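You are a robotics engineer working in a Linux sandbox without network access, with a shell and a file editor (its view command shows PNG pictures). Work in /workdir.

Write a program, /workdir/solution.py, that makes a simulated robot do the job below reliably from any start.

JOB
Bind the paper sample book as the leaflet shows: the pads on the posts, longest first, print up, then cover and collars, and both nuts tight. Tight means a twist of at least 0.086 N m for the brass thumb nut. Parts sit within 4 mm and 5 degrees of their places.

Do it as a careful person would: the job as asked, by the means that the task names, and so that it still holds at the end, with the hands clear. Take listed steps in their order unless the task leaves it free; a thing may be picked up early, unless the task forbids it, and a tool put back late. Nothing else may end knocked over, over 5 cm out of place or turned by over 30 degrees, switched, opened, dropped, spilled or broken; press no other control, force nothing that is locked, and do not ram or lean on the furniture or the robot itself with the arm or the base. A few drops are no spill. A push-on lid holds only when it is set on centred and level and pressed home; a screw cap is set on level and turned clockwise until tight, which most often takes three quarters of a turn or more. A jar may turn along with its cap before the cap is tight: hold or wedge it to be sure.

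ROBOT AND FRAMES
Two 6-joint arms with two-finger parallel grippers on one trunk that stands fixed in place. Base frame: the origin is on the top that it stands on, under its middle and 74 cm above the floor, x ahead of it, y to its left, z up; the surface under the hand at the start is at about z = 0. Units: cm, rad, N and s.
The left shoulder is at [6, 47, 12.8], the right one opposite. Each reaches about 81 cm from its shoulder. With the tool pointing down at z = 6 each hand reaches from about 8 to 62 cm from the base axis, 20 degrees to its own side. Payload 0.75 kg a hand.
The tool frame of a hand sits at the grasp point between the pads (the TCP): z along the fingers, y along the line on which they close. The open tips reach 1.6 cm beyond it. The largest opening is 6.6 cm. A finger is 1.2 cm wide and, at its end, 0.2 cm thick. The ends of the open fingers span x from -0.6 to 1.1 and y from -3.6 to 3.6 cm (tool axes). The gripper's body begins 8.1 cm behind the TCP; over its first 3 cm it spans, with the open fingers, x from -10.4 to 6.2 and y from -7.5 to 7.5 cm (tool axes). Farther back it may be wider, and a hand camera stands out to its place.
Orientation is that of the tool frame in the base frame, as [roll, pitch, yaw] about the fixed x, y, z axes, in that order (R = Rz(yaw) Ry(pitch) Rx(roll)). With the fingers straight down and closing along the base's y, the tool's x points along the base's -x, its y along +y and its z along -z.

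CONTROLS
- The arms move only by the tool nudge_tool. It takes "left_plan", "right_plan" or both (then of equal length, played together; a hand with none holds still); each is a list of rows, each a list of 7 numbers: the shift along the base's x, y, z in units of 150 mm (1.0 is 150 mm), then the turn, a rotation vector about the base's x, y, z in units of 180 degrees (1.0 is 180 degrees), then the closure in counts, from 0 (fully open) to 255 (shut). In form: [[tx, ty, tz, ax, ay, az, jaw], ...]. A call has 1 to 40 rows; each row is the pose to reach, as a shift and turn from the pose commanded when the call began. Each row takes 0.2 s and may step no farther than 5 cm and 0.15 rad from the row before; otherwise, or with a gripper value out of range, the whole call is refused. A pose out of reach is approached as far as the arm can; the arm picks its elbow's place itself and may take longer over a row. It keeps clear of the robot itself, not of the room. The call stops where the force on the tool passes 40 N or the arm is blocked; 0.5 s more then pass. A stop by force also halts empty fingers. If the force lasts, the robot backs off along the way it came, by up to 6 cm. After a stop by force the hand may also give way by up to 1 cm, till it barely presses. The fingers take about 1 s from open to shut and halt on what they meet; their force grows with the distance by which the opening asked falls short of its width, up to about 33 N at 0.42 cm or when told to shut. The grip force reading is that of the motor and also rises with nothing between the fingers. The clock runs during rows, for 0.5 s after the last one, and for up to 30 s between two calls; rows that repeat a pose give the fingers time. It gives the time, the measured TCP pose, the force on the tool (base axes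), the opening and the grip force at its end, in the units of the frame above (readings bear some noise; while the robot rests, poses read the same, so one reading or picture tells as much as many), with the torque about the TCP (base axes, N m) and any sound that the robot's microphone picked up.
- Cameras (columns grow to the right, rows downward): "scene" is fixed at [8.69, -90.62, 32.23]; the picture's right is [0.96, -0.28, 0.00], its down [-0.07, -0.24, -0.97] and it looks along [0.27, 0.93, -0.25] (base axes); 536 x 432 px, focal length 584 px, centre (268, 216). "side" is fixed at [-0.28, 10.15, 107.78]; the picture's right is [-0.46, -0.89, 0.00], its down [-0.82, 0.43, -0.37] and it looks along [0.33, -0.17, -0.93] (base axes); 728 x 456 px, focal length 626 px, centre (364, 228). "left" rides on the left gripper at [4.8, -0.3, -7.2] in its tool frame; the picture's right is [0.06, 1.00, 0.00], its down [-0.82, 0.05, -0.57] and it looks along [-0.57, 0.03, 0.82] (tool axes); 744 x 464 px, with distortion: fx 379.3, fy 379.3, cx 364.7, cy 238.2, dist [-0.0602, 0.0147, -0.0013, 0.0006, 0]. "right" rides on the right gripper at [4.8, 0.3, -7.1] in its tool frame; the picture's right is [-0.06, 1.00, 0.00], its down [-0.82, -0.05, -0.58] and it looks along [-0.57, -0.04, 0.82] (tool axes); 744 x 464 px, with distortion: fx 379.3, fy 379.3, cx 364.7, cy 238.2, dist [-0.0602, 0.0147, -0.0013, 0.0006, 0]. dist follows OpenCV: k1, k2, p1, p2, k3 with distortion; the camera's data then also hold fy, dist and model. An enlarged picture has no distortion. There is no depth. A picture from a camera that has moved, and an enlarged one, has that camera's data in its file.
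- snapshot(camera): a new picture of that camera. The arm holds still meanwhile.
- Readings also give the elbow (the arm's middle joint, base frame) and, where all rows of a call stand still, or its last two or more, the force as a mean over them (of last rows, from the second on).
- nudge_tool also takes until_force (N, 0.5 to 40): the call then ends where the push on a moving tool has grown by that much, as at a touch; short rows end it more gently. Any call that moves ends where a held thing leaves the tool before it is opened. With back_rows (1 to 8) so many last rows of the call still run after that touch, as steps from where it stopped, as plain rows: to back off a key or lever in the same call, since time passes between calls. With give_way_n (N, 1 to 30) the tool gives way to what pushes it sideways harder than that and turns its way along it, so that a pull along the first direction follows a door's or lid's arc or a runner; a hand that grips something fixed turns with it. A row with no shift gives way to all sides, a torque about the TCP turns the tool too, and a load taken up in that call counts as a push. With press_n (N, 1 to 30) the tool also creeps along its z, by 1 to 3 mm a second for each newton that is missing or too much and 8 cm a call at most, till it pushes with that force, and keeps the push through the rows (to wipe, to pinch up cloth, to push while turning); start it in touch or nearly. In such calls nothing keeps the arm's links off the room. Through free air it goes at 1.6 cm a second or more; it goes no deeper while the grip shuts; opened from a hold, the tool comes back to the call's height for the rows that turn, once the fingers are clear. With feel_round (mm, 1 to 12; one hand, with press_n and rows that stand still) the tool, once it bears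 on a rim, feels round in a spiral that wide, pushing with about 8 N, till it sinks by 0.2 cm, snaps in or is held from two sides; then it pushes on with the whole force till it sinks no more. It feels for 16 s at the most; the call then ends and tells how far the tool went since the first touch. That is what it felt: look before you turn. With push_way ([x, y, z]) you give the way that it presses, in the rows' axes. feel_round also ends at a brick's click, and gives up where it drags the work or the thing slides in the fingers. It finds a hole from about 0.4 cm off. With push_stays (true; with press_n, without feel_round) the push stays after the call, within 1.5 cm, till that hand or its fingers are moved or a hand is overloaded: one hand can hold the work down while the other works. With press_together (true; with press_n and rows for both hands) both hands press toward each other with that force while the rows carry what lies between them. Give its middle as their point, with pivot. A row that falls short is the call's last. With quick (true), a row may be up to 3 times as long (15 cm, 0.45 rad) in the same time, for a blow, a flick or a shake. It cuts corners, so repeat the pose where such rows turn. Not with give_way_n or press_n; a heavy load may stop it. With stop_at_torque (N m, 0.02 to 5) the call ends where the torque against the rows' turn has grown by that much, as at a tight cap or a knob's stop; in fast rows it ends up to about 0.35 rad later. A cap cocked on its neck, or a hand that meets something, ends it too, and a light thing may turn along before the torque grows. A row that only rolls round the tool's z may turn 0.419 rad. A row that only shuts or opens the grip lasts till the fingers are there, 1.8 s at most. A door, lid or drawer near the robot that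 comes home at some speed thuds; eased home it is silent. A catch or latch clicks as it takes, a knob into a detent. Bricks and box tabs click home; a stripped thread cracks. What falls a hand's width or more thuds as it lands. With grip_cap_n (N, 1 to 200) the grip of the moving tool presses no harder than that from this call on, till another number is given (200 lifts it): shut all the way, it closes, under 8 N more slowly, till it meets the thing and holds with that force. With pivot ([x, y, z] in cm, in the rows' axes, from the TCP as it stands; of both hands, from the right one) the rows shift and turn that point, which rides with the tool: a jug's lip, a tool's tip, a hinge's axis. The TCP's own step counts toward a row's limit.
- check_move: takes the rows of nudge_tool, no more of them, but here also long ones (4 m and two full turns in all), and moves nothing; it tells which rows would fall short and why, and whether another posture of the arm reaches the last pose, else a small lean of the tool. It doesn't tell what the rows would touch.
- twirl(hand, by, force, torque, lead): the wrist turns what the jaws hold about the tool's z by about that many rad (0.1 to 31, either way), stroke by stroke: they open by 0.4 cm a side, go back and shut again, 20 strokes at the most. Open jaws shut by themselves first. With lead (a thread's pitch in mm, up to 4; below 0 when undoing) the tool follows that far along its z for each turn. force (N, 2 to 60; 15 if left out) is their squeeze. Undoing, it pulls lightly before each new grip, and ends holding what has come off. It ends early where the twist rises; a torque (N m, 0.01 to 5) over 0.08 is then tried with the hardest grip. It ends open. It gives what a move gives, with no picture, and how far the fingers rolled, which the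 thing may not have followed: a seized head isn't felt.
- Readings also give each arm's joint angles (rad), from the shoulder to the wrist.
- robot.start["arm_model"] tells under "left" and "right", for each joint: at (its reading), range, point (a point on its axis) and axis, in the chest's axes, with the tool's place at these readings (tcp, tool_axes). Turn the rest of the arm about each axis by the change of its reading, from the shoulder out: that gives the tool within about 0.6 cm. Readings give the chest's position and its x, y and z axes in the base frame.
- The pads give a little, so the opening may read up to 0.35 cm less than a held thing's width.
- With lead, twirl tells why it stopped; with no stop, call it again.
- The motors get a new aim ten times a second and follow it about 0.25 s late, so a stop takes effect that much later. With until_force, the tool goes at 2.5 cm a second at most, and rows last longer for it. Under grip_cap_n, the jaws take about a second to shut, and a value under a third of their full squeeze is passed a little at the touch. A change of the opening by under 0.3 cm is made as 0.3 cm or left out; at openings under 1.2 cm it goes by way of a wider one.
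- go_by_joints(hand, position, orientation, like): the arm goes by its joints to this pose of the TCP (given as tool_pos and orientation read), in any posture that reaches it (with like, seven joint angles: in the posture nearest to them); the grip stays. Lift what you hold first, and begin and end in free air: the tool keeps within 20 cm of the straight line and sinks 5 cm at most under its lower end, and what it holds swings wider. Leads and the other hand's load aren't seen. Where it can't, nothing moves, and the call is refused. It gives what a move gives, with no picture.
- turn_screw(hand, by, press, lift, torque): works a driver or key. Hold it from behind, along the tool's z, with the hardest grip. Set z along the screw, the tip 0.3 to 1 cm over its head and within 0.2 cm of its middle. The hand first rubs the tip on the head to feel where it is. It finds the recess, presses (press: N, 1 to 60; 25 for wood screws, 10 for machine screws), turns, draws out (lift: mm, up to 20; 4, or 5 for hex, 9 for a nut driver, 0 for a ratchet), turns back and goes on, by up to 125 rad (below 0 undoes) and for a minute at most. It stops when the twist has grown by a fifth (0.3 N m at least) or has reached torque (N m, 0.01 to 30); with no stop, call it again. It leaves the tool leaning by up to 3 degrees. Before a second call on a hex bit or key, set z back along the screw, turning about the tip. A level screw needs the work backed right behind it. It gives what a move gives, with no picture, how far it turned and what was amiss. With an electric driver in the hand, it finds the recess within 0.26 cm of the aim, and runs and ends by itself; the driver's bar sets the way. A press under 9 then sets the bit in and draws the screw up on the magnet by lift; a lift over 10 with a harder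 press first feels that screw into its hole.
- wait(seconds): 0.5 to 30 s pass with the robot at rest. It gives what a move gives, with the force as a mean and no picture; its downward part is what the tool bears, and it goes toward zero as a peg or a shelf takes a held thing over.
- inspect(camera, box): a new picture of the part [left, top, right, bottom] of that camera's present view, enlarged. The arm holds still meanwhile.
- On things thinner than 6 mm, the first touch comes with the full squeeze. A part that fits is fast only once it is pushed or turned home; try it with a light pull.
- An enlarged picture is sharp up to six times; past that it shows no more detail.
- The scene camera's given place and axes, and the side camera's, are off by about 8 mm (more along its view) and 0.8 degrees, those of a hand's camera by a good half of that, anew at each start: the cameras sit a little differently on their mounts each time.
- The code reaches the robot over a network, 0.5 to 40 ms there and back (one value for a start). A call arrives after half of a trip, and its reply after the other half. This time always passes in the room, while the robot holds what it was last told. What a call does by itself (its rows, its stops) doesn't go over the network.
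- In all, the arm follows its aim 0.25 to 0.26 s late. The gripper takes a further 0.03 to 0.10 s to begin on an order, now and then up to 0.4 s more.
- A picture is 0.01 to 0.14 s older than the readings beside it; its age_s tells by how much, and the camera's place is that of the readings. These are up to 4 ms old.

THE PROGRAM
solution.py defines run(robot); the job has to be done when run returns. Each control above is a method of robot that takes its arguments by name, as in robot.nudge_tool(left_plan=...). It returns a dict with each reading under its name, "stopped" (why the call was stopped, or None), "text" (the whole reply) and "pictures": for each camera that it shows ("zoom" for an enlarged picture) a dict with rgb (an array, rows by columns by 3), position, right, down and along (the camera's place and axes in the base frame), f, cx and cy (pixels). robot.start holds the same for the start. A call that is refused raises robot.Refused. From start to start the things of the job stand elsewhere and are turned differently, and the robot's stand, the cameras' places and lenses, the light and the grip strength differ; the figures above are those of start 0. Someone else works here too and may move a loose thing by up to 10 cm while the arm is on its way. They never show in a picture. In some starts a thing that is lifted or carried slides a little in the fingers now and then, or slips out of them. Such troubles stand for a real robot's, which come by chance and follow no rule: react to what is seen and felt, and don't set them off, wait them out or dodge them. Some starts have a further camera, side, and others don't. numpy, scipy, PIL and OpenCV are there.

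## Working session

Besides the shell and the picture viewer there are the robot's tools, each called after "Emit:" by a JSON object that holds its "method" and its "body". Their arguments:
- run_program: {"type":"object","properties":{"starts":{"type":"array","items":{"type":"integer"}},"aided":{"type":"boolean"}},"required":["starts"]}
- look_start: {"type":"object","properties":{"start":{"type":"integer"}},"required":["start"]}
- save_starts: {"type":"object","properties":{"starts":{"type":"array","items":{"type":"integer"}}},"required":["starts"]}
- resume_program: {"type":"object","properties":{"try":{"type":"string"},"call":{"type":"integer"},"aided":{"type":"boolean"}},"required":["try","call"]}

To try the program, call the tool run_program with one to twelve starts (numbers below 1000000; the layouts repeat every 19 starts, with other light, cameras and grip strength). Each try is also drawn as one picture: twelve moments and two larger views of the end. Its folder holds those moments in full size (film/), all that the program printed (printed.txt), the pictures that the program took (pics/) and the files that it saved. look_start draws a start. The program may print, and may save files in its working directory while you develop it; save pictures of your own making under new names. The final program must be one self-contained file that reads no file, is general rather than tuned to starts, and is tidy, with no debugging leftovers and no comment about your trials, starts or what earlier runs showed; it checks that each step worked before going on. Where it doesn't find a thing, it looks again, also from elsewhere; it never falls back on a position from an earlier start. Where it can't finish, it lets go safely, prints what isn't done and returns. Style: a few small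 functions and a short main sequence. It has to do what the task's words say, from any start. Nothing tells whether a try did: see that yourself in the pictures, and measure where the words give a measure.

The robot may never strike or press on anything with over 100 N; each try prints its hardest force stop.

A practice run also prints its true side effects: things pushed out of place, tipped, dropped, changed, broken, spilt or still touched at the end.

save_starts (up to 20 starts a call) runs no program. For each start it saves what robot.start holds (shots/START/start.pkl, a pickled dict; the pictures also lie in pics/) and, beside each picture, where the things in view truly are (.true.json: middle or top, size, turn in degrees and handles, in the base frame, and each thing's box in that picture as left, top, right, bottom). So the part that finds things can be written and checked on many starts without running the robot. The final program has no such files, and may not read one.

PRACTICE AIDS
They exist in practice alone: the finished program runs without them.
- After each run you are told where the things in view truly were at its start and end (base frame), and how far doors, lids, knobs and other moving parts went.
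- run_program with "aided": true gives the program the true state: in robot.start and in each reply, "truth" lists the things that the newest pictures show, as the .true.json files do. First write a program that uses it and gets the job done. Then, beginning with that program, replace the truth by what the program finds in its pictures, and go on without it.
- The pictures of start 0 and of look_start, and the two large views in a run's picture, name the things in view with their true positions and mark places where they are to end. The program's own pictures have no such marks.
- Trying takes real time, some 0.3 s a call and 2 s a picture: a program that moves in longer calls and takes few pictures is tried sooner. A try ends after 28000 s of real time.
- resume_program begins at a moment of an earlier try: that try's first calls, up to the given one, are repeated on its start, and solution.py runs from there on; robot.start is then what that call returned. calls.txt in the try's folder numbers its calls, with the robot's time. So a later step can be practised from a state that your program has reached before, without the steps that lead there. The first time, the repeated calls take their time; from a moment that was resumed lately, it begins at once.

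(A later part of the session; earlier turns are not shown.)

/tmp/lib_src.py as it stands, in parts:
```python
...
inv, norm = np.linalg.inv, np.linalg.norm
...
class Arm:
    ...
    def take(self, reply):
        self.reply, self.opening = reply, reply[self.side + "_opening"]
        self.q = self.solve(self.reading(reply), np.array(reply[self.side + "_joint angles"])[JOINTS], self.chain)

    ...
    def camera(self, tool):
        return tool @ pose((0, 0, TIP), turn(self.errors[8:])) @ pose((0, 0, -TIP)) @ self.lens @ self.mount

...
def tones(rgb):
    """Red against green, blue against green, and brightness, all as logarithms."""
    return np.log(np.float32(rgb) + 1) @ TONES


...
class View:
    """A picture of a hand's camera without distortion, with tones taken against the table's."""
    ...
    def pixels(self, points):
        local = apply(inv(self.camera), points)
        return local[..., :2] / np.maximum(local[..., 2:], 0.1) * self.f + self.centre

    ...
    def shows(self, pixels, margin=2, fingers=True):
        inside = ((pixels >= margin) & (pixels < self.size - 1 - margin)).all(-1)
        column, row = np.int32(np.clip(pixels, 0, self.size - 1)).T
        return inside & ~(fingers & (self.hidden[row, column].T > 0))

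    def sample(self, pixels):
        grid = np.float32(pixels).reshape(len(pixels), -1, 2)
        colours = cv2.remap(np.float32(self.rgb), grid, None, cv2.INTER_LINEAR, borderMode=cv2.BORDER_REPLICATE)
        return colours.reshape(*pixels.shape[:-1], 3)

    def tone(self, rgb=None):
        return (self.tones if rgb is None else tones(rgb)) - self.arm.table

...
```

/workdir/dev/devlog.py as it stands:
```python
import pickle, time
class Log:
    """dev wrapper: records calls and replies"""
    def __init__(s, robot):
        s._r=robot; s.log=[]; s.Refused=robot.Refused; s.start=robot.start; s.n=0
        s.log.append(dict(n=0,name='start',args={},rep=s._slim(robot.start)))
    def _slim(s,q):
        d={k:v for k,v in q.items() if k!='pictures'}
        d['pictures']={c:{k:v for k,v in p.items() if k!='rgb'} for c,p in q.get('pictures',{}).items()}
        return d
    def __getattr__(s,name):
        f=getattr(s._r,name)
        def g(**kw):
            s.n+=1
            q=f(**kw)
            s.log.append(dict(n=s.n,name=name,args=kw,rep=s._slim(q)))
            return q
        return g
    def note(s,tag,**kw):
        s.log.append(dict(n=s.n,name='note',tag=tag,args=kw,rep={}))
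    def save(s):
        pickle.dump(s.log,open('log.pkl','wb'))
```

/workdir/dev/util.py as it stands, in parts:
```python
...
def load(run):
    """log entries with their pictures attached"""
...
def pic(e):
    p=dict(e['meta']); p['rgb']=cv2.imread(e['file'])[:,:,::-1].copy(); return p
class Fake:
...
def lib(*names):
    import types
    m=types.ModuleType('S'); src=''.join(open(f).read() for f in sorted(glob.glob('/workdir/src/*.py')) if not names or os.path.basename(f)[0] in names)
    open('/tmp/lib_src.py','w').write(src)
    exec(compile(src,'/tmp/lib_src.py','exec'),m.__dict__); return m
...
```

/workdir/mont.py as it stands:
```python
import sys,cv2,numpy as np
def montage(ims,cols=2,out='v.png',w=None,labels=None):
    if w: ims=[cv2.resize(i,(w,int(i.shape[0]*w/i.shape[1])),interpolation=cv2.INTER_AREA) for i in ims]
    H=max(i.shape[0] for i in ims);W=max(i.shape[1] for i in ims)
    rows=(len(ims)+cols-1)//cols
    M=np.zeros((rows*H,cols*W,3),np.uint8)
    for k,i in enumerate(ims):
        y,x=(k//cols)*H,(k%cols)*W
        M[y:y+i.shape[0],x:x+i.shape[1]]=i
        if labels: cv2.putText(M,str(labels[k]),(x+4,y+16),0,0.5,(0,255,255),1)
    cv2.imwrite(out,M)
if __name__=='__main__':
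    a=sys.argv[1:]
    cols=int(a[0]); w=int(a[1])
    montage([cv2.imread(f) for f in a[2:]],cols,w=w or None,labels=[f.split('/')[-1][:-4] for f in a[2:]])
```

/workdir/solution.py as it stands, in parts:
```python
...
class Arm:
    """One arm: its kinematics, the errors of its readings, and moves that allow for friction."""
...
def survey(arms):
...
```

View /workdir/v.png

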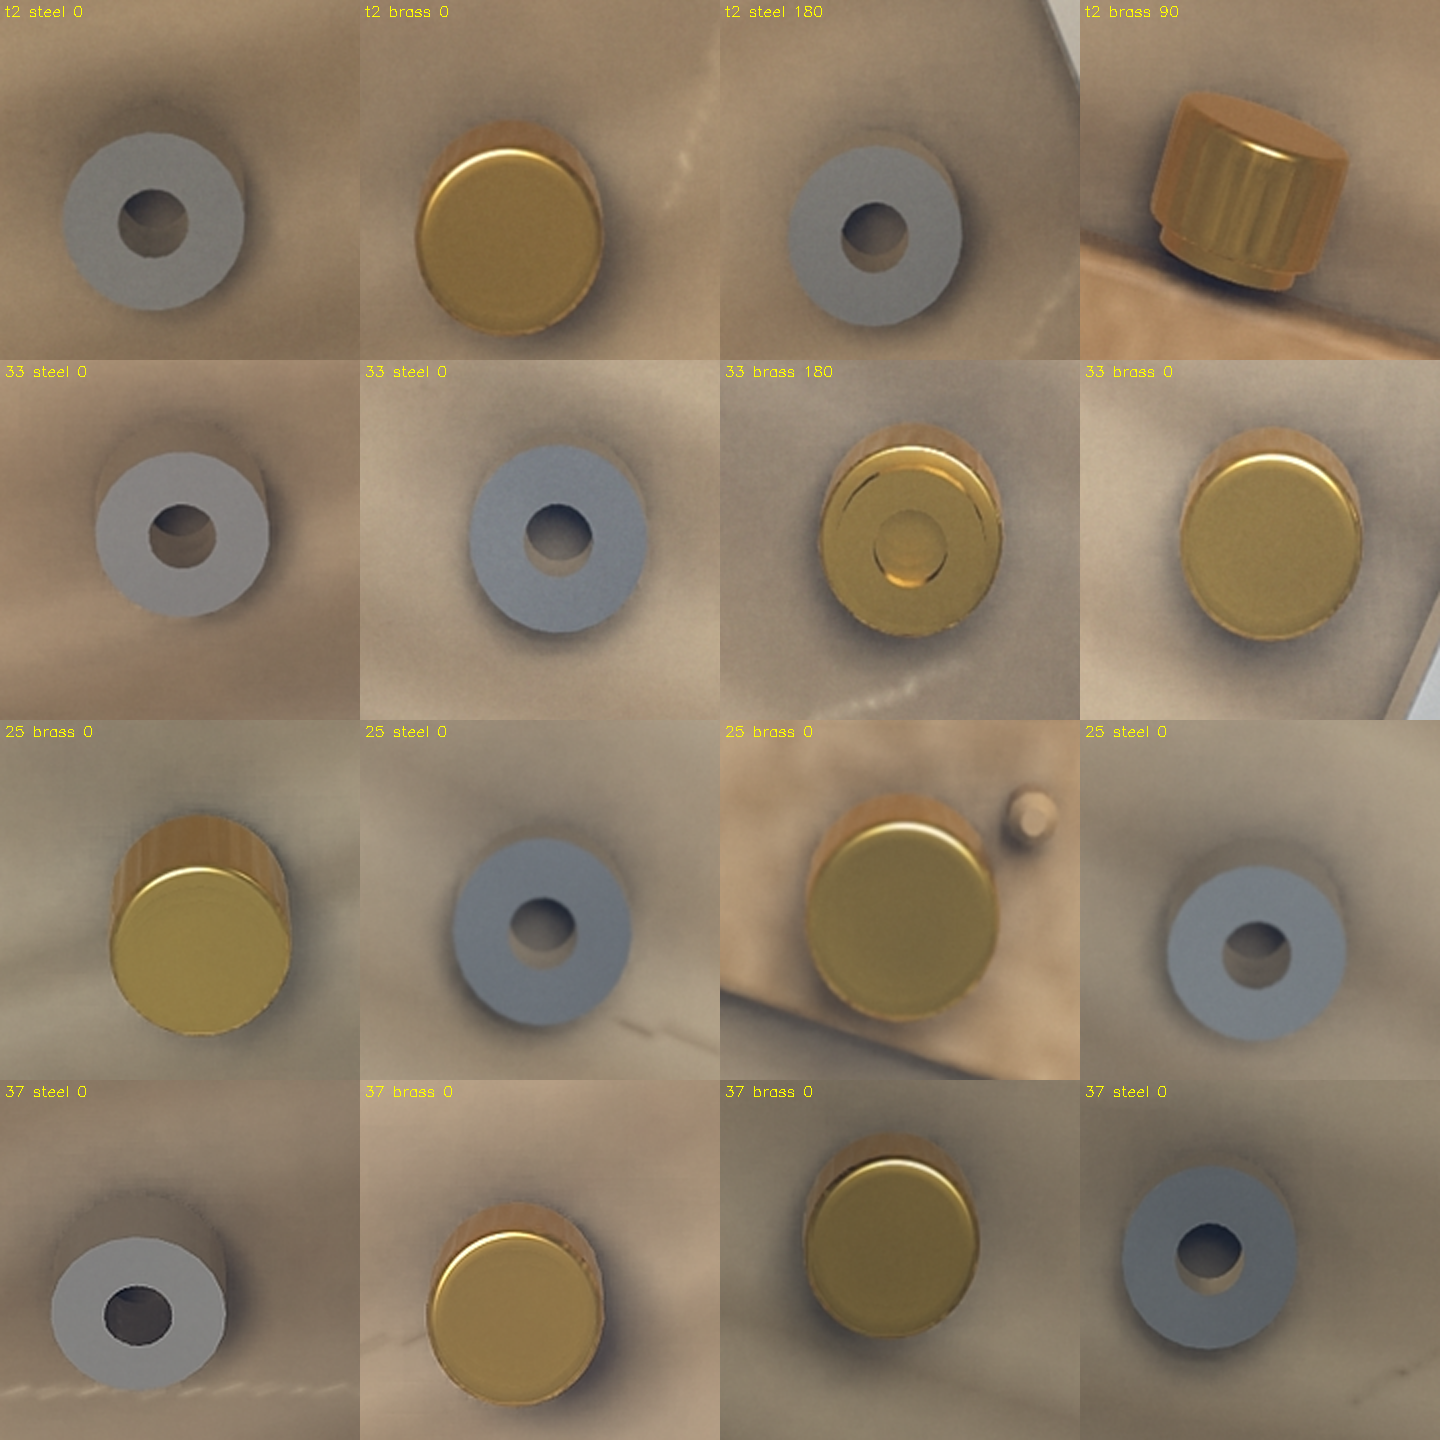

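```bash
cd /workdir && cat > dev/collect2.py <<'EOF'

def run(robot):
    robot=Log(robot)
    try:
        arms=[Arm(robot,s) for s in ('left','right')]
        robot.note('pic',what='survey')
        places,views=survey(arms)
        robot.note('cal',cal=[(a.errors,a.lens) for a in arms],places=places)
        print(len(places))
    finally: robot.save()
EOF
cat src/*.py dev/devlog.py dev/collect2.py > solution.py
```

```text
(no output)
```

Emit:
{"method": "run_program", "body": {"starts": [38,39,40,41,42,43,44,45,46,47], "aided": true}}

```text
start 38: the program ran to its end; ended at 37 s after 24 calls; force stops 0; side effects: none; picture: runs/011_start38/film.png
truly, at the start (base frame, cm): black sample pad middle [32.1, -36.9, 1.7], turned -86.0 degrees; purple sample pad middle [35.9, 43.2, 1.7], turned -106.0 degrees; blue sample pad middle [31.2, 26.6, 1.7], turned -106.0 degrees; teal sample pad middle [30.9, -19.7, 1.7], turned -86.0 degrees; green sample pad middle [33.5, 34.9, 1.7], turned -106.0 degrees; yellow sample pad middle [30.3, -11.2, 1.7], turned -86.0 degrees; orange sample pad middle [31.5, -28.3, 1.7], turned -86.0 degrees; red sample pad middle [28.8, 18.3, 1.7], turned -106.0 degrees; pink sample pad middle [46.6, 23.1, 1.7], turned -90.0 degrees; leather cover middle [46.6, 14.5, 1.7], turned -90.0 degrees; steel collar middle [46.6, -6.0, 0.3], turned -32.0 degrees; steel collar middle [15.8, -6.3, 0.3], turned -169.0 degrees; brass thumb nut middle [50.4, -6.5, 0.6], turned -52.0 degrees; brass thumb nut middle [41.1, -45.1, 0.6], turned -133.0 degrees; back board middle [31.3, 0.0, 4.4], turned -90.0 degrees; ribbed rest middle [46.6, 18.8, 0.7], turned -90.0 degrees
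truly, at the end (base frame, cm): black sample pad middle [32.1, -36.9, 1.7], turned -86.0 degrees; purple sample pad middle [35.9, 43.2, 1.7], turned -106.0 degrees; blue sample pad middle [31.2, 26.6, 1.7], turned -106.0 degrees; teal sample pad middle [30.9, -19.7, 1.7], turned -86.0 degrees; green sample pad middle [33.5, 34.9, 1.7], turned -106.0 degrees; yellow sample pad middle [30.3, -11.2, 1.7], turned -86.0 degrees; orange sample pad middle [31.5, -28.3, 1.7], turned -86.0 degrees; red sample pad middle [28.8, 18.3, 1.7], turned -106.0 degrees; pink sample pad middle [46.6, 23.1, 1.7], turned -90.0 degrees; leather cover middle [46.6, 14.5, 1.7], turned -90.0 degrees; steel collar middle [46.6, -6.0, 0.3], turned -32.0 degrees; steel collar middle [15.8, -6.3, 0.3], turned -169.0 degrees; brass thumb nut middle [50.4, -6.5, 0.6], turned -52.0 degrees; brass thumb nut middle [41.1, -45.1, 0.6], turned -133.0 degrees; ribbed rest middle [32.3, 30.7, 0.7], turned -106.0 degrees; ribbed rest middle [31.2, -24.0, 0.7], turned -86.0 degrees
11

start 39: the program ran to its end; ended at 37 s after 24 calls; force stops 0; side effects: none; picture: runs/011_start39/film.png
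truly, at the start (base frame, cm): black sample pad middle [20.7, -28.1, 1.7], turned -97.0 degrees; purple sample pad middle [32.0, 50.0, 1.7], turned -90.0 degrees; blue sample pad middle [32.1, 32.8, 1.7], turned -90.0 degrees; teal sample pad middle [22.6, -11.1, 1.7], turned -97.0 degrees; green sample pad middle [32.0, 41.4, 1.7], turned -90.0 degrees; yellow sample pad middle [23.6, -2.5, 1.7], turned -97.0 degrees; orange sample pad middle [21.6, -19.6, 1.7], turned -97.0 degrees; red sample pad middle [32.2, 24.2, 1.7], turned -90.0 degrees; pink sample pad middle [48.6, 35.0, 1.7], turned -88.0 degrees; leather cover middle [48.9, 26.4, 1.7], turned -88.0 degrees; steel collar middle [33.7, 17.2, 0.3], turned -4.0 degrees; steel collar middle [34.2, -6.7, 0.3], turned -125.0 degrees; brass thumb nut middle [49.0, 13.4, 0.6], turned 18.0 degrees; brass thumb nut middle [43.6, -26.0, 0.6], turned 104.0 degrees; back board middle [31.3, 10.0, 4.4], turned -90.0 degrees; ribbed rest middle [22.1, -15.3, 0.7], turned -97.0 degrees
truly, at the end (base frame, cm): black sample pad middle [20.7, -28.1, 1.7], turned -97.0 degrees; purple sample pad middle [32.0, 50.0, 1.7], turned -90.0 degrees; blue sample pad middle [32.1, 32.8, 1.7], turned -90.0 degrees; teal sample pad middle [22.6, -11.1, 1.7], turned -97.0 degrees; green sample pad middle [32.0, 41.4, 1.7], turned -90.0 degrees; yellow sample pad middle [23.6, -2.5, 1.7], turned -97.0 degrees; orange sample pad middle [21.6, -19.6, 1.7], turned -97.0 degrees; red sample pad middle [32.2, 24.2, 1.7], turned -90.0 degrees; pink sample pad middle [48.6, 35.0, 1.7], turned -88.0 degrees; leather cover middle [48.9, 26.4, 1.7], turned -88.0 degrees; steel collar middle [33.7, 17.2, 0.3], turned -4.0 degrees; steel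 collar middle [34.2, -6.7, 0.3], turned -125.0 degrees; brass thumb nut middle [49.0, 13.4, 0.6], turned 18.0 degrees; brass thumb nut middle [43.6, -26.0, 0.6], turned 104.0 degrees; ribbed rest middle [32.1, 37.1, 0.7], turned -90.0 degrees; ribbed rest middle [22.1, -15.3, 0.7], turned -97.0 degrees
11

start 40: the program ran to its end; ended at 38 s after 24 calls; force stops 0; side effects: none; picture: runs/011_start40/film.png
truly, at the start (base frame, cm): black sample pad middle [25.1, -32.0, 1.7], turned -109.0 degrees; purple sample pad middle [34.6, 53.7, 1.7], turned -97.0 degrees; blue sample pad middle [32.4, 36.6, 1.7], turned -97.0 degrees; teal sample pad middle [30.6, -15.7, 1.7], turned -109.0 degrees; green sample pad middle [33.5, 45.2, 1.7], turned -97.0 degrees; yellow sample pad middle [33.3, -7.5, 1.7], turned -109.0 degrees; orange sample pad middle [27.9, -23.9, 1.7], turned -109.0 degrees; red sample pad middle [31.3, 28.1, 1.7], turned -97.0 degrees; pink sample pad middle [47.7, 34.2, 1.7], turned -92.0 degrees; leather cover middle [47.4, 25.7, 1.7], turned -92.0 degrees; steel collar middle [20.1, 3.0, 0.3], turned -12.0 degrees; steel collar middle [43.0, 0.6, 0.3], turned -57.0 degrees; brass thumb nut middle [44.9, -21.1, 0.7], turned 88.0 degrees; brass thumb nut middle [29.7, 0.6, 0.6], turned -164.0 degrees; back board middle [31.3, 10.0, 4.4], turned -90.0 degrees; leaflet middle [63.6, 5.9, 13.3], turned -93.0 degrees
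truly, at the end (base frame, cm): black sample pad middle [25.1, -32.0, 1.7], turned -109.0 degrees; purple sample pad middle [34.6, 53.7, 1.7], turned -97.0 degrees; blue sample pad middle [32.4, 36.6, 1.7], turned -97.0 degrees; teal sample pad middle [30.6, -15.7, 1.7], turned -109.0 degrees; green sample pad middle [33.5, 45.2, 1.7], turned -97.0 degrees; yellow sample pad middle [33.3, -7.5, 1.7], turned -109.0 degrees; orange sample pad middle [27.9, -23.9, 1.7], turned -109.0 degrees; red sample pad middle [31.3, 28.1, 1.7], turned -97.0 degrees; pink sample pad middle [47.7, 34.2, 1.7], turned -92.0 degrees; leather cover middle [47.4, 25.7, 1.7], turned -92.0 degrees; steel collar middle [20.1, 3.0, 0.3], turned -12.0 degrees; steel collar middle [43.0, 0.6, 0.3], turned -57.0 degrees; brass thumb nut middle [44.9, -21.1, 0.7], turned 88.0 degrees; brass thumb nut middle [29.7, 0.6, 0.6], turned -164.0 degrees; ribbed rest middle [32.9, 40.9, 0.7], turned -97.0 degrees; ribbed rest middle [29.2, -19.8, 0.7], turned -109.0 degrees
11

start 41: the program ran to its end; ended at 37 s after 24 calls; force stops 0; side effects: none; picture: runs/011_start41/film.png
truly, at the start (base frame, cm): black sample pad middle [23.2, -26.9, 1.7], turned -87.0 degrees; purple sample pad middle [35.5, 52.9, 1.7], turned -108.0 degrees; blue sample pad middle [30.1, 36.5, 1.7], turned -108.0 degrees; teal sample pad middle [22.3, -9.7, 1.7], turned -87.0 degrees; green sample pad middle [32.8, 44.7, 1.7], turned -108.0 degrees; yellow sample pad middle [21.9, -1.1, 1.7], turned -87.0 degrees; orange sample pad middle [22.7, -18.3, 1.7], turned -87.0 degrees; red sample pad middle [27.5, 28.3, 1.7], turned -108.0 degrees; pink sample pad middle [49.1, 32.5, 1.7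], turned -98.0 degrees; leather cover middle [47.9, 24.0, 1.7], turned -98.0 degrees; steel collar middle [22.2, 19.7, 0.3], turned 120.0 degrees; steel collar middle [39.2, -30.7, 0.3], turned 83.0 degrees; brass thumb nut middle [39.3, -8.9, 0.6], turned 8.0 degrees; brass thumb nut middle [47.4, 5.6, 0.6], turned -34.0 degrees; back board middle [31.3, 10.0, 4.4], turned -90.0 degrees; peg board middle [47.0, -12.0, 0.7], turned -90.0 degrees
truly, at the end (base frame, cm): black sample pad middle [23.2, -26.9, 1.7], turned -87.0 degrees; purple sample pad middle [35.5, 52.9, 1.7], turned -108.0 degrees; blue sample pad middle [30.1, 36.5, 1.7], turned -108.0 degrees; teal sample pad middle [22.3, -9.7, 1.7], turned -87.0 degrees; green sample pad middle [32.8, 44.7, 1.7], turned -108.0 degrees; yellow sample pad middle [21.9, -1.1, 1.7], turned -87.0 degrees; orange sample pad middle [22.7, -18.3, 1.7], turned -87.0 degrees; red sample pad middle [27.5, 28.3, 1.7], turned -108.0 degrees; pink sample pad middle [49.1, 32.5, 1.7], turned -98.0 degrees; leather cover middle [47.9, 24.0, 1.7], turned -98.0 degrees; steel collar middle [22.2, 19.7, 0.3], turned 120.0 degrees; steel collar middle [39.2, -30.7, 0.3], turned 83.0 degrees; brass thumb nut middle [39.3, -8.9, 0.6], turned 8.0 degrees; brass thumb nut middle [47.4, 5.6, 0.6], turned -34.0 degrees; ribbed rest middle [31.5, 40.6, 0.7], turned -108.0 degrees; ribbed rest middle [22.5, -14.0, 0.7], turned -87.0 degrees
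10

start 42: the program ran to its end; ended at 38 s after 24 calls; force stops 0; side effects: none; picture: runs/011_start42/film.png
truly, at the start (base frame, cm): black sample pad middle [30.4, -48.9, 1.7], turned -93.0 degrees; purple sample pad middle [24.5, 30.8, 1.7], turned -81.0 degrees; blue sample pad middle [27.3, 13.9, 1.7], turned -81.0 degrees; teal sample pad middle [31.3, -31.7, 1.7], turned -93.0 degrees; green sample pad middle [25.9, 22.3, 1.7], turned -81.0 degrees; yellow sample pad middle [31.8, -23.1, 1.7], turned -93.0 degrees; orange sample pad middle [30.9, -40.3, 1.7], turned -93.0 degrees; red sample pad middle [28.7, 5.4, 1.7], turned -81.0 degrees; pink sample pad middle [47.5, 22.5, 1.7], turned -126.0 degrees; leather cover middle [42.4, 15.5, 1.7], turned -126.0 degrees; steel collar middle [50.6, -53.8, 0.3], turned -6.0 degrees; steel collar middle [43.7, -1.2, 0.3], turned -132.0 degrees; brass thumb nut middle [21.2, -22.5, 0.6], turned 53.0 degrees; brass thumb nut middle [40.6, -38.4, 0.6], turned -167.0 degrees; back board middle [31.3, -10.0, 4.4], turned -90.0 degrees; ribbed rest middle [26.6, 18.1, 0.7], turned -81.0 degrees
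truly, at the end (base frame, cm): black sample pad middle [30.4, -48.9, 1.7], turned -93.0 degrees; purple sample pad middle [24.5, 30.8, 1.7], turned -81.0 degrees; blue sample pad middle [27.3, 13.9, 1.7], turned -81.0 degrees; teal sample pad middle [31.3, -31.7, 1.7], turned -93.0 degrees; green sample pad middle [25.9, 22.3, 1.7], turned -81.0 degrees; yellow sample pad middle [31.8, -23.1, 1.7], turned -93.0 degrees; orange sample pad middle [30.9, -40.3, 1.7], turned -93.0 degrees; red sample pad middle [28.7, 5.4, 1.7], turned -81.0 degrees; pink sample pad middle [47.5, 22.5, 1.7], turned -126.0 degrees; leather cover middle [42.4, 15.5, 1.7], turned -126.0 degrees; steel collar middle [50.6, -53.8, 0.3], turned -6.0 degrees; steel collar middle [43.7, -1.2, 0.3], turned -132.0 degrees; brass thumb nut middle [21.2, -22.5, 0.6], turned 53.0 degrees; brass thumb nut middle [40.6, -38.4, 0.6], turned -167.0 degrees; ribbed rest middle [31.1, -36.0, 0.7], turned -93.0 degrees; ribbed rest middle [26.6, 18.1, 0.7], turned -81.0 degrees
11

start 43: the program ran to its end; ended at 37 s after 24 calls; force stops 0; side effects: none; picture: runs/011_start43/film.png
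truly, at the start (base frame, cm): black sample pad middle [27.6, -28.5, 1.7], turned -79.0 degrees; purple sample pad middle [28.6, 52.0, 1.7], turned -91.0 degrees; blue sample pad middle [28.2, 34.8, 1.7], turned -91.0 degrees; teal sample pad middle [24.3, -11.6, 1.7], turned -79.0 degrees; green sample pad middle [28.4, 43.4, 1.7], turned -91.0 degrees; yellow sample pad middle [22.7, -3.2, 1.7], turned -79.0 degrees; orange sample pad middle [25.9, -20.1, 1.7], turned -79.0 degrees; red sample pad middle [27.9, 26.2, 1.7], turned -91.0 degrees; pink sample pad middle [45.5, 31.4, 1.7], turned -100.0 degrees; leather cover middle [44.0, 23.0, 1.7], turned -100.0 degrees; steel collar middle [54.8, -16.3, 0.3], turned 153.0 degrees; steel collar middle [45.9, -35.0, 0.3], turned -146.0 degrees; brass thumb nut middle [48.7, 13.7, 0.6], turned -32.0 degrees; brass thumb nut middle [50.8, -23.9, 0.6], turned 81.0 degrees; ribbed rest middle [25.1, -15.9, 0.7], turned -79.0 degrees; back board middle [31.3, 10.0, 4.4], turned -90.0 degrees
truly, at the end (base frame, cm): black sample pad middle [27.6, -28.5, 1.7], turned -79.0 degrees; purple sample pad middle [28.6, 52.0, 1.7], turned -91.0 degrees; blue sample pad middle [28.2, 34.8, 1.7], turned -91.0 degrees; teal sample pad middle [24.3, -11.6, 1.7], turned -79.0 degrees; green sample pad middle [28.4, 43.4, 1.7], turned -91.0 degrees; yellow sample pad middle [22.7, -3.2, 1.7], turned -79.0 degrees; orange sample pad middle [25.9, -20.1, 1.7], turned -79.0 degrees; red sample pad middle [27.9, 26.2, 1.7], turned -91.0 degrees; pink sample pad middle [45.5, 31.4, 1.7], turned -100.0 degrees; leather cover middle [44.0, 23.0, 1.7], turned -100.0 degrees; steel collar middle [54.8, -16.3, 0.3], turned 153.0 degrees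; steel collar middle [45.9, -35.0, 0.3], turned -146.0 degrees; brass thumb nut middle [48.7, 13.7, 0.6], turned -32.0 degrees; brass thumb nut middle [50.8, -23.9, 0.6], turned 81.0 degrees; ribbed rest middle [28.3, 39.1, 0.7], turned -91.0 degrees; ribbed rest middle [25.1, -15.9, 0.7], turned -79.0 degrees
11

start 44: the program ran to its end; ended at 38 s after 24 calls; force stops 0; side effects: none; picture: runs/011_start44/film.png
truly, at the start (base frame, cm): black sample pad middle [29.2, -27.1, 1.7], turned -65.0 degrees; purple sample pad middle [28.6, 50.4, 1.7], turned -97.0 degrees; blue sample pad middle [26.5, 33.4, 1.7], turned -97.0 degrees; teal sample pad middle [21.9, -11.5, 1.7], turned -65.0 degrees; green sample pad middle [27.5, 41.9, 1.7], turned -97.0 degrees; yellow sample pad middle [18.3, -3.7, 1.7], turned -65.0 degrees; orange sample pad middle [25.5, -19.3, 1.7], turned -65.0 degrees; red sample pad middle [25.4, 24.8, 1.7], turned -97.0 degrees; pink sample pad middle [44.9, 27.9, 1.7], turned -57.0 degrees; leather cover middle [49.6, 20.7, 1.7], turned -57.0 degrees; steel collar middle [38.6, -10.6, 0.3], turned 171.0 degrees; steel collar middle [38.6, -0.1, 0.3], turned 6.0 degrees; brass thumb nut middle [48.7, 7.8, 0.6], turned -162.0 degrees; brass thumb nut middle [49.1, -10.1, 1.4], turned -40.0 degrees; back board middle [31.3, 10.0, 4.4], turned -90.0 degrees; ribbed rest middle [23.7, -15.4, 0.7], turned -65.0 degrees
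truly, at the end (base frame, cm): black sample pad middle [29.2, -27.1, 1.7], turned -65.0 degrees; purple sample pad middle [28.6, 50.4, 1.7], turned -97.0 degrees; blue sample pad middle [26.5, 33.4, 1.7], turned -97.0 degrees; teal sample pad middle [21.9, -11.5, 1.7], turned -65.0 degrees; green sample pad middle [27.5, 41.9, 1.7], turned -97.0 degrees; yellow sample pad middle [18.3, -3.7, 1.7], turned -65.0 degrees; orange sample pad middle [25.5, -19.3, 1.7], turned -65.0 degrees; red sample pad middle [25.4, 24.8, 1.7], turned -97.0 degrees; pink sample pad middle [44.9, 27.9, 1.7], turned -57.0 degrees; leather cover middle [49.6, 20.7, 1.7], turned -57.0 degrees; steel collar middle [38.6, -10.6, 0.3], turned 171.0 degrees; steel collar middle [38.6, -0.1, 0.3], turned 6.0 degrees; brass thumb nut middle [48.7, 7.8, 0.6], turned -162.0 degrees; brass thumb nut middle [49.1, -10.1, 1.4], turned -40.0 degrees; ribbed rest middle [27.0, 37.6, 0.7], turned -97.0 degrees; ribbed rest middle [23.7, -15.4, 0.7], turned -65.0 degrees
11

start 45: the program ran to its end; ended at 36 s after 24 calls; force stops 0; side effects: none; picture: runs/011_start45/film.png
truly, at the start (base frame, cm): black sample pad middle [28.2, -51.5, 1.7], turned -98.0 degrees; purple sample pad middle [15.2, 29.8, 1.7], turned -76.0 degrees; blue sample pad middle [19.2, 13.1, 1.7], turned -76.0 degrees; teal sample pad middle [30.5, -34.5, 1.7], turned -98.0 degrees; green sample pad middle [17.2, 21.5, 1.7], turned -76.0 degrees; yellow sample pad middle [31.7, -26.0, 1.7], turned -98.0 degrees; orange sample pad middle [29.4, -43.0, 1.7], turned -98.0 degrees; red sample pad middle [21.2, 4.8, 1.7], turned -76.0 degrees; pink sample pad middle [44.9, 16.8, 1.7], turned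 -107.0 degrees; leather cover middle [42.3, 8.6, 1.7], turned -107.0 degrees; steel collar middle [21.1, -25.4, 0.3], turned -178.0 degrees; steel collar middle [52.8, -28.6, 0.3], turned 144.0 degrees; brass thumb nut middle [41.3, -26.2, 0.6], turned -142.0 degrees; brass thumb nut middle [51.8, -23.4, 0.6], turned -60.0 degrees; ribbed rest middle [29.9, -38.8, 0.7], turned -98.0 degrees; reply card pack middle [67.0, 35.0, 4.5], turned -83.0 degrees
truly, at the end (base frame, cm): black sample pad middle [28.2, -51.5, 1.7], turned -98.0 degrees; purple sample pad middle [15.2, 29.8, 1.7], turned -76.0 degrees; blue sample pad middle [19.2, 13.1, 1.7], turned -76.0 degrees; teal sample pad middle [30.5, -34.5, 1.7], turned -98.0 degrees; green sample pad middle [17.2, 21.5, 1.7], turned -76.0 degrees; yellow sample pad middle [31.7, -26.0, 1.7], turned -98.0 degrees; orange sample pad middle [29.4, -43.0, 1.7], turned -98.0 degrees; red sample pad middle [21.2, 4.8, 1.7], turned -76.0 degrees; pink sample pad middle [44.9, 16.8, 1.7], turned -107.0 degrees; leather cover middle [42.3, 8.6, 1.7], turned -107.0 degrees; steel collar middle [21.1, -25.4, 0.3], turned -178.0 degrees; steel collar middle [52.8, -28.6, 0.3], turned 144.0 degrees; brass thumb nut middle [41.3, -26.2, 0.6], turned -142.0 degrees; brass thumb nut middle [51.8, -23.4, 0.6], turned -60.0 degrees; ribbed rest middle [29.9, -38.8, 0.7], turned -98.0 degrees; ribbed rest middle [18.2, 17.3, 0.7], turned -76.0 degrees
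11

start 46: the program ran to its end; ended at 37 s after 24 calls; force stops 0; side effects: none; picture: runs/011_start46/film.png
truly, at the start (base frame, cm): black sample pad middle [26.2, -52.3, 1.7], turned -103.0 degrees; purple sample pad middle [27.2, 29.2, 1.7], turned -89.0 degrees; blue sample pad middle [27.5, 12.0, 1.7], turned -89.0 degrees; teal sample pad middle [30.0, -35.5, 1.7], turned -103.0 degrees; green sample pad middle [27.3, 20.6, 1.7], turned -89.0 degrees; yellow sample pad middle [31.9, -27.1, 1.7], turned -103.0 degrees; orange sample pad middle [28.1, -43.9, 1.7], turned -103.0 degrees; red sample pad middle [27.6, 3.4, 1.7], turned -89.0 degrees; pink sample pad middle [47.4, 16.0, 1.7], turned -114.0 degrees; leather cover middle [43.9, 8.1, 1.7], turned -114.0 degrees; steel collar middle [55.2, -40.3, 0.3], turned 179.0 degrees; steel collar middle [35.0, -2.2, 0.3], turned -100.0 degrees; brass thumb nut middle [40.9, -37.3, 0.6], turned 61.0 degrees; brass thumb nut middle [40.2, -18.0, 0.6], turned -42.0 degrees; ribbed rest middle [29.1, -39.7, 0.7], turned -103.0 degrees; peg board middle [47.0, -32.0, 0.7], turned -90.0 degrees
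truly, at the end (base frame, cm): black sample pad middle [26.2, -52.3, 1.7], turned -103.0 degrees; purple sample pad middle [27.2, 29.2, 1.7], turned -89.0 degrees; blue sample pad middle [27.5, 12.0, 1.7], turned -89.0 degrees; teal sample pad middle [30.0, -35.5, 1.7], turned -103.0 degrees; green sample pad middle [27.3, 20.6, 1.7], turned -89.0 degrees; yellow sample pad middle [31.9, -27.1, 1.7], turned -103.0 degrees; orange sample pad middle [28.1, -43.9, 1.7], turned -103.0 degrees; red sample pad middle [27.6, 3.4, 1.7], turned -89.0 degrees; pink sample pad middle [47.4, 16.0, 1.7], turned -114.0 degrees; leather cover middle [43.9, 8.1, 1.7], turned -114.0 degrees; steel collar middle [55.2, -40.3, 0.3], turned 179.0 degrees; steel collar middle [35.0, -2.2, 0.3], turned -100.0 degrees; brass thumb nut middle [40.9, -37.3, 0.6], turned 61.0 degrees; brass thumb nut middle [40.2, -18.0, 0.6], turned -42.0 degrees; ribbed rest middle [29.1, -39.7, 0.7], turned -103.0 degrees; ribbed rest middle [27.4, 16.3, 0.7], turned -89.0 degrees
11

start 47: the program ran to its end; ended at 37 s after 24 calls; force stops 0; side effects: none; picture: runs/011_start47/film.png
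truly, at the start (base frame, cm): black sample pad middle [24.9, -29.6, 1.7], turned -97.0 degrees; purple sample pad middle [24.8, 48.0, 1.7], turned -88.0 degrees; blue sample pad middle [25.5, 30.8, 1.7], turned -88.0 degrees; teal sample pad middle [26.9, -12.5, 1.7], turned -97.0 degrees; green sample pad middle [25.2, 39.4, 1.7], turned -88.0 degrees; yellow sample pad middle [27.9, -4.0, 1.7], turned -97.0 degrees; orange sample pad middle [25.9, -21.1, 1.7], turned -97.0 degrees; red sample pad middle [25.8, 22.3, 1.7], turned -88.0 degrees; pink sample pad middle [45.9, 35.6, 1.7], turned -102.0 degrees; leather cover middle [44.2, 27.2, 1.7], turned -102.0 degrees; steel collar middle [38.1, -31.3, 0.3], turned 58.0 degrees; steel collar middle [48.5, 7.7, 0.3], turned -34.0 degrees; brass thumb nut middle [43.0, -25.5, 0.6], turned -162.0 degrees; brass thumb nut middle [32.9, 3.3, 0.6], turned 54.0 degrees; back board middle [31.3, 10.0, 4.4], turned -90.0 degrees; ribbed rest middle [26.4, -16.8, 0.7], turned -97.0 degrees
truly, at the end (base frame, cm): black sample pad middle [24.9, -29.6, 1.7], turned -97.0 degrees; purple sample pad middle [24.8, 48.0, 1.7], turned -88.0 degrees; blue sample pad middle [25.5, 30.8, 1.7], turned -88.0 degrees; teal sample pad middle [26.9, -12.5, 1.7], turned -97.0 degrees; green sample pad middle [25.2, 39.4, 1.7], turned -88.0 degrees; yellow sample pad middle [27.9, -4.0, 1.7], turned -97.0 degrees; orange sample pad middle [25.9, -21.1, 1.7], turned -97.0 degrees; red sample pad middle [25.8, 22.3, 1.7], turned -88.0 degrees; pink sample pad middle [45.9, 35.6, 1.7], turned -102.0 degrees; leather cover middle [44.2, 27.2, 1.7], turned -102.0 degrees; steel collar middle [38.1, -31.3, 0.3], turned 58.0 degrees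; steel collar middle [48.5, 7.7, 0.3], turned -34.0 degrees; brass thumb nut middle [43.0, -25.5, 0.6], turned -162.0 degrees; brass thumb nut middle [32.9, 3.3, 0.6], turned 54.0 degrees; ribbed rest middle [25.3, 35.1, 0.7], turned -88.0 degrees; ribbed rest middle [26.4, -16.8, 0.7], turned -97.0 degrees
11
```

```bash
cd /workdir && cat >> dev/util.py <<'EOF'
def surveyed(S,run,kinds=None):
    """arms and views of a run that noted its calibration"""
    L,P=load(run);note=[e for e in L if e.get('tag')=='cal'][0]['args'];F=Fake(L,run)
    arms=[S.Arm(F,s) for s in ('left','right')]
    for a,(e,l) in zip(arms,note['cal']):a.errors,a.lens=e,l
    V=[]
    for e in P:
        if kinds and e['note'].get('what') not in kinds: continue
        a=arms[e['cam']=='right'];a.take(e['read']);v=S.View(a,pic(e));v.e=e;v.note=e['note'];V.append(v)
    for a in arms: a.table=np.median(np.concatenate([S.tones(v.rgb[5:150:3,::3]).reshape(-1,3) for v in V[:10] if v.arm is a]),0)
    return L,arms,V,note['places']
EOF
cat > an22.py <<'EOF'
import sys,time;sys.path.insert(0,'dev')
from util import *
S=lib();ims=[]
for s in sys.argv[1:]:
    L,arms,V,pl=surveyed(S,'runs/011_start'+s)
    X,Y=np.meshgrid(np.arange(66,0,-1/5),np.arange(62,-62,-1/5),indexing='ij');P=np.dstack([X,Y,0*X+.5])
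    acc=0;W=0
    for v in V:
        px=v.pixels(P);w=v.shows(px,6)/np.linalg.norm(P-v.camera[:3,3],axis=2)**8*1e12;acc=acc+v.tone(v.sample(px))*w[...,None];W=W+w
    t=acc/(W[...,None]+1e-12)
    ims.append(np.uint8(np.clip(128+np.dstack([t[...,1],-(t[...,0]+t[...,1])/2,t[...,0]])*600,0,255)))
    ims.append(np.uint8(np.clip(np.exp(t[...,2:])*np.ones(3)*140,0,255)))
montage(ims,2)
EOF
python an22.py 41 43 44 46
```

```text
(no output)
```

View /workdir/v.png

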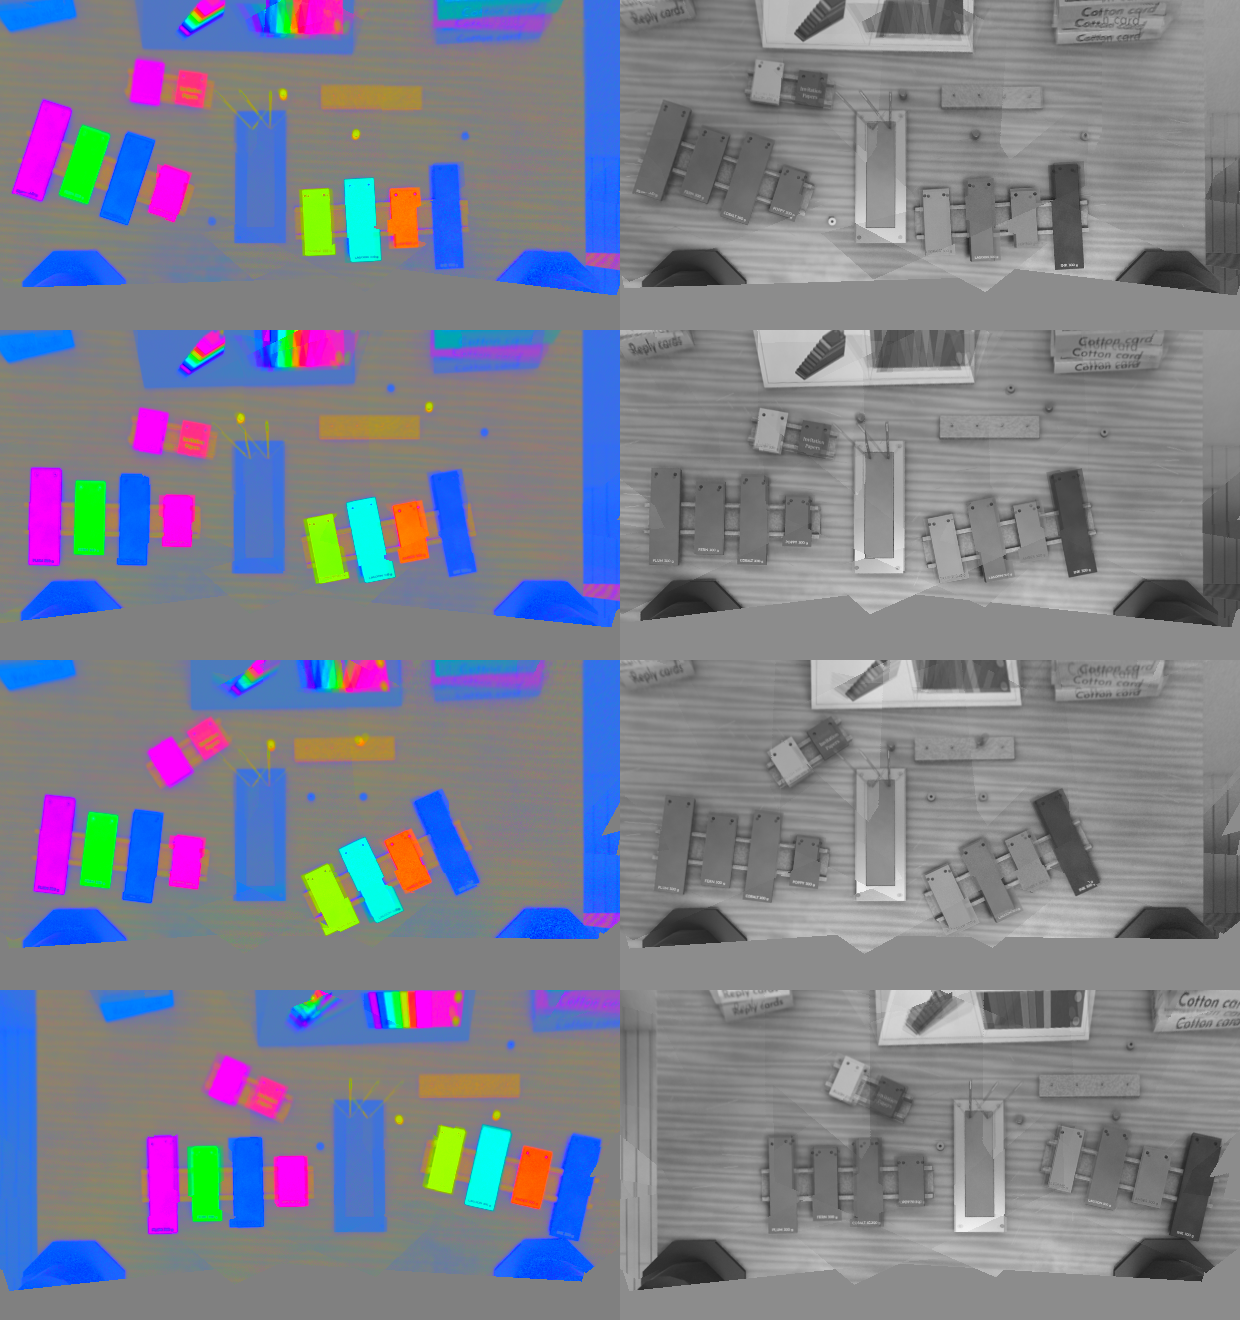

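```bash
cd /workdir && cat > an23.py <<'EOF'
import sys,time;sys.path.insert(0,'dev')
from util import *
S=lib();ims=[]
for s in range(38,48):
    L,arms,V,pl=surveyed(S,'runs/011_start%d'%s)
    X,Y=np.meshgrid(np.arange(66,0,-1/4),np.arange(62,-62,-1/4),indexing='ij');P=np.dstack([X,Y,0*X+.3])
    acc=0;W=1e-12
    for v in V:
        px=v.pixels(P);w=v.shows(px,6)*(30/np.linalg.norm(P-v.camera[:3,3],axis=2))**8;acc=acc+v.tone(v.sample(px))*w[...,None];W=W+w
    t=cv2.GaussianBlur(acc/W[...,None],(0,0),1)
    r,b=t[...,0],t[...,1]
    warm=(r-b);im=np.zeros(r.shape+(3,),np.uint8)
    im[np.abs(r+0.4*b)>0.05]=(0,255,0)
    im[warm>0.05]=(0,0,120);im[warm>0.08]=(0,0,255);im[warm<-0.08]=(120,0,0);im[warm<-0.12]=(255,0,0);im[W<1e-6]=80
    ims.append(im)
montage(ims,3)
EOF
python an23.py
```

```text
(no output)
```

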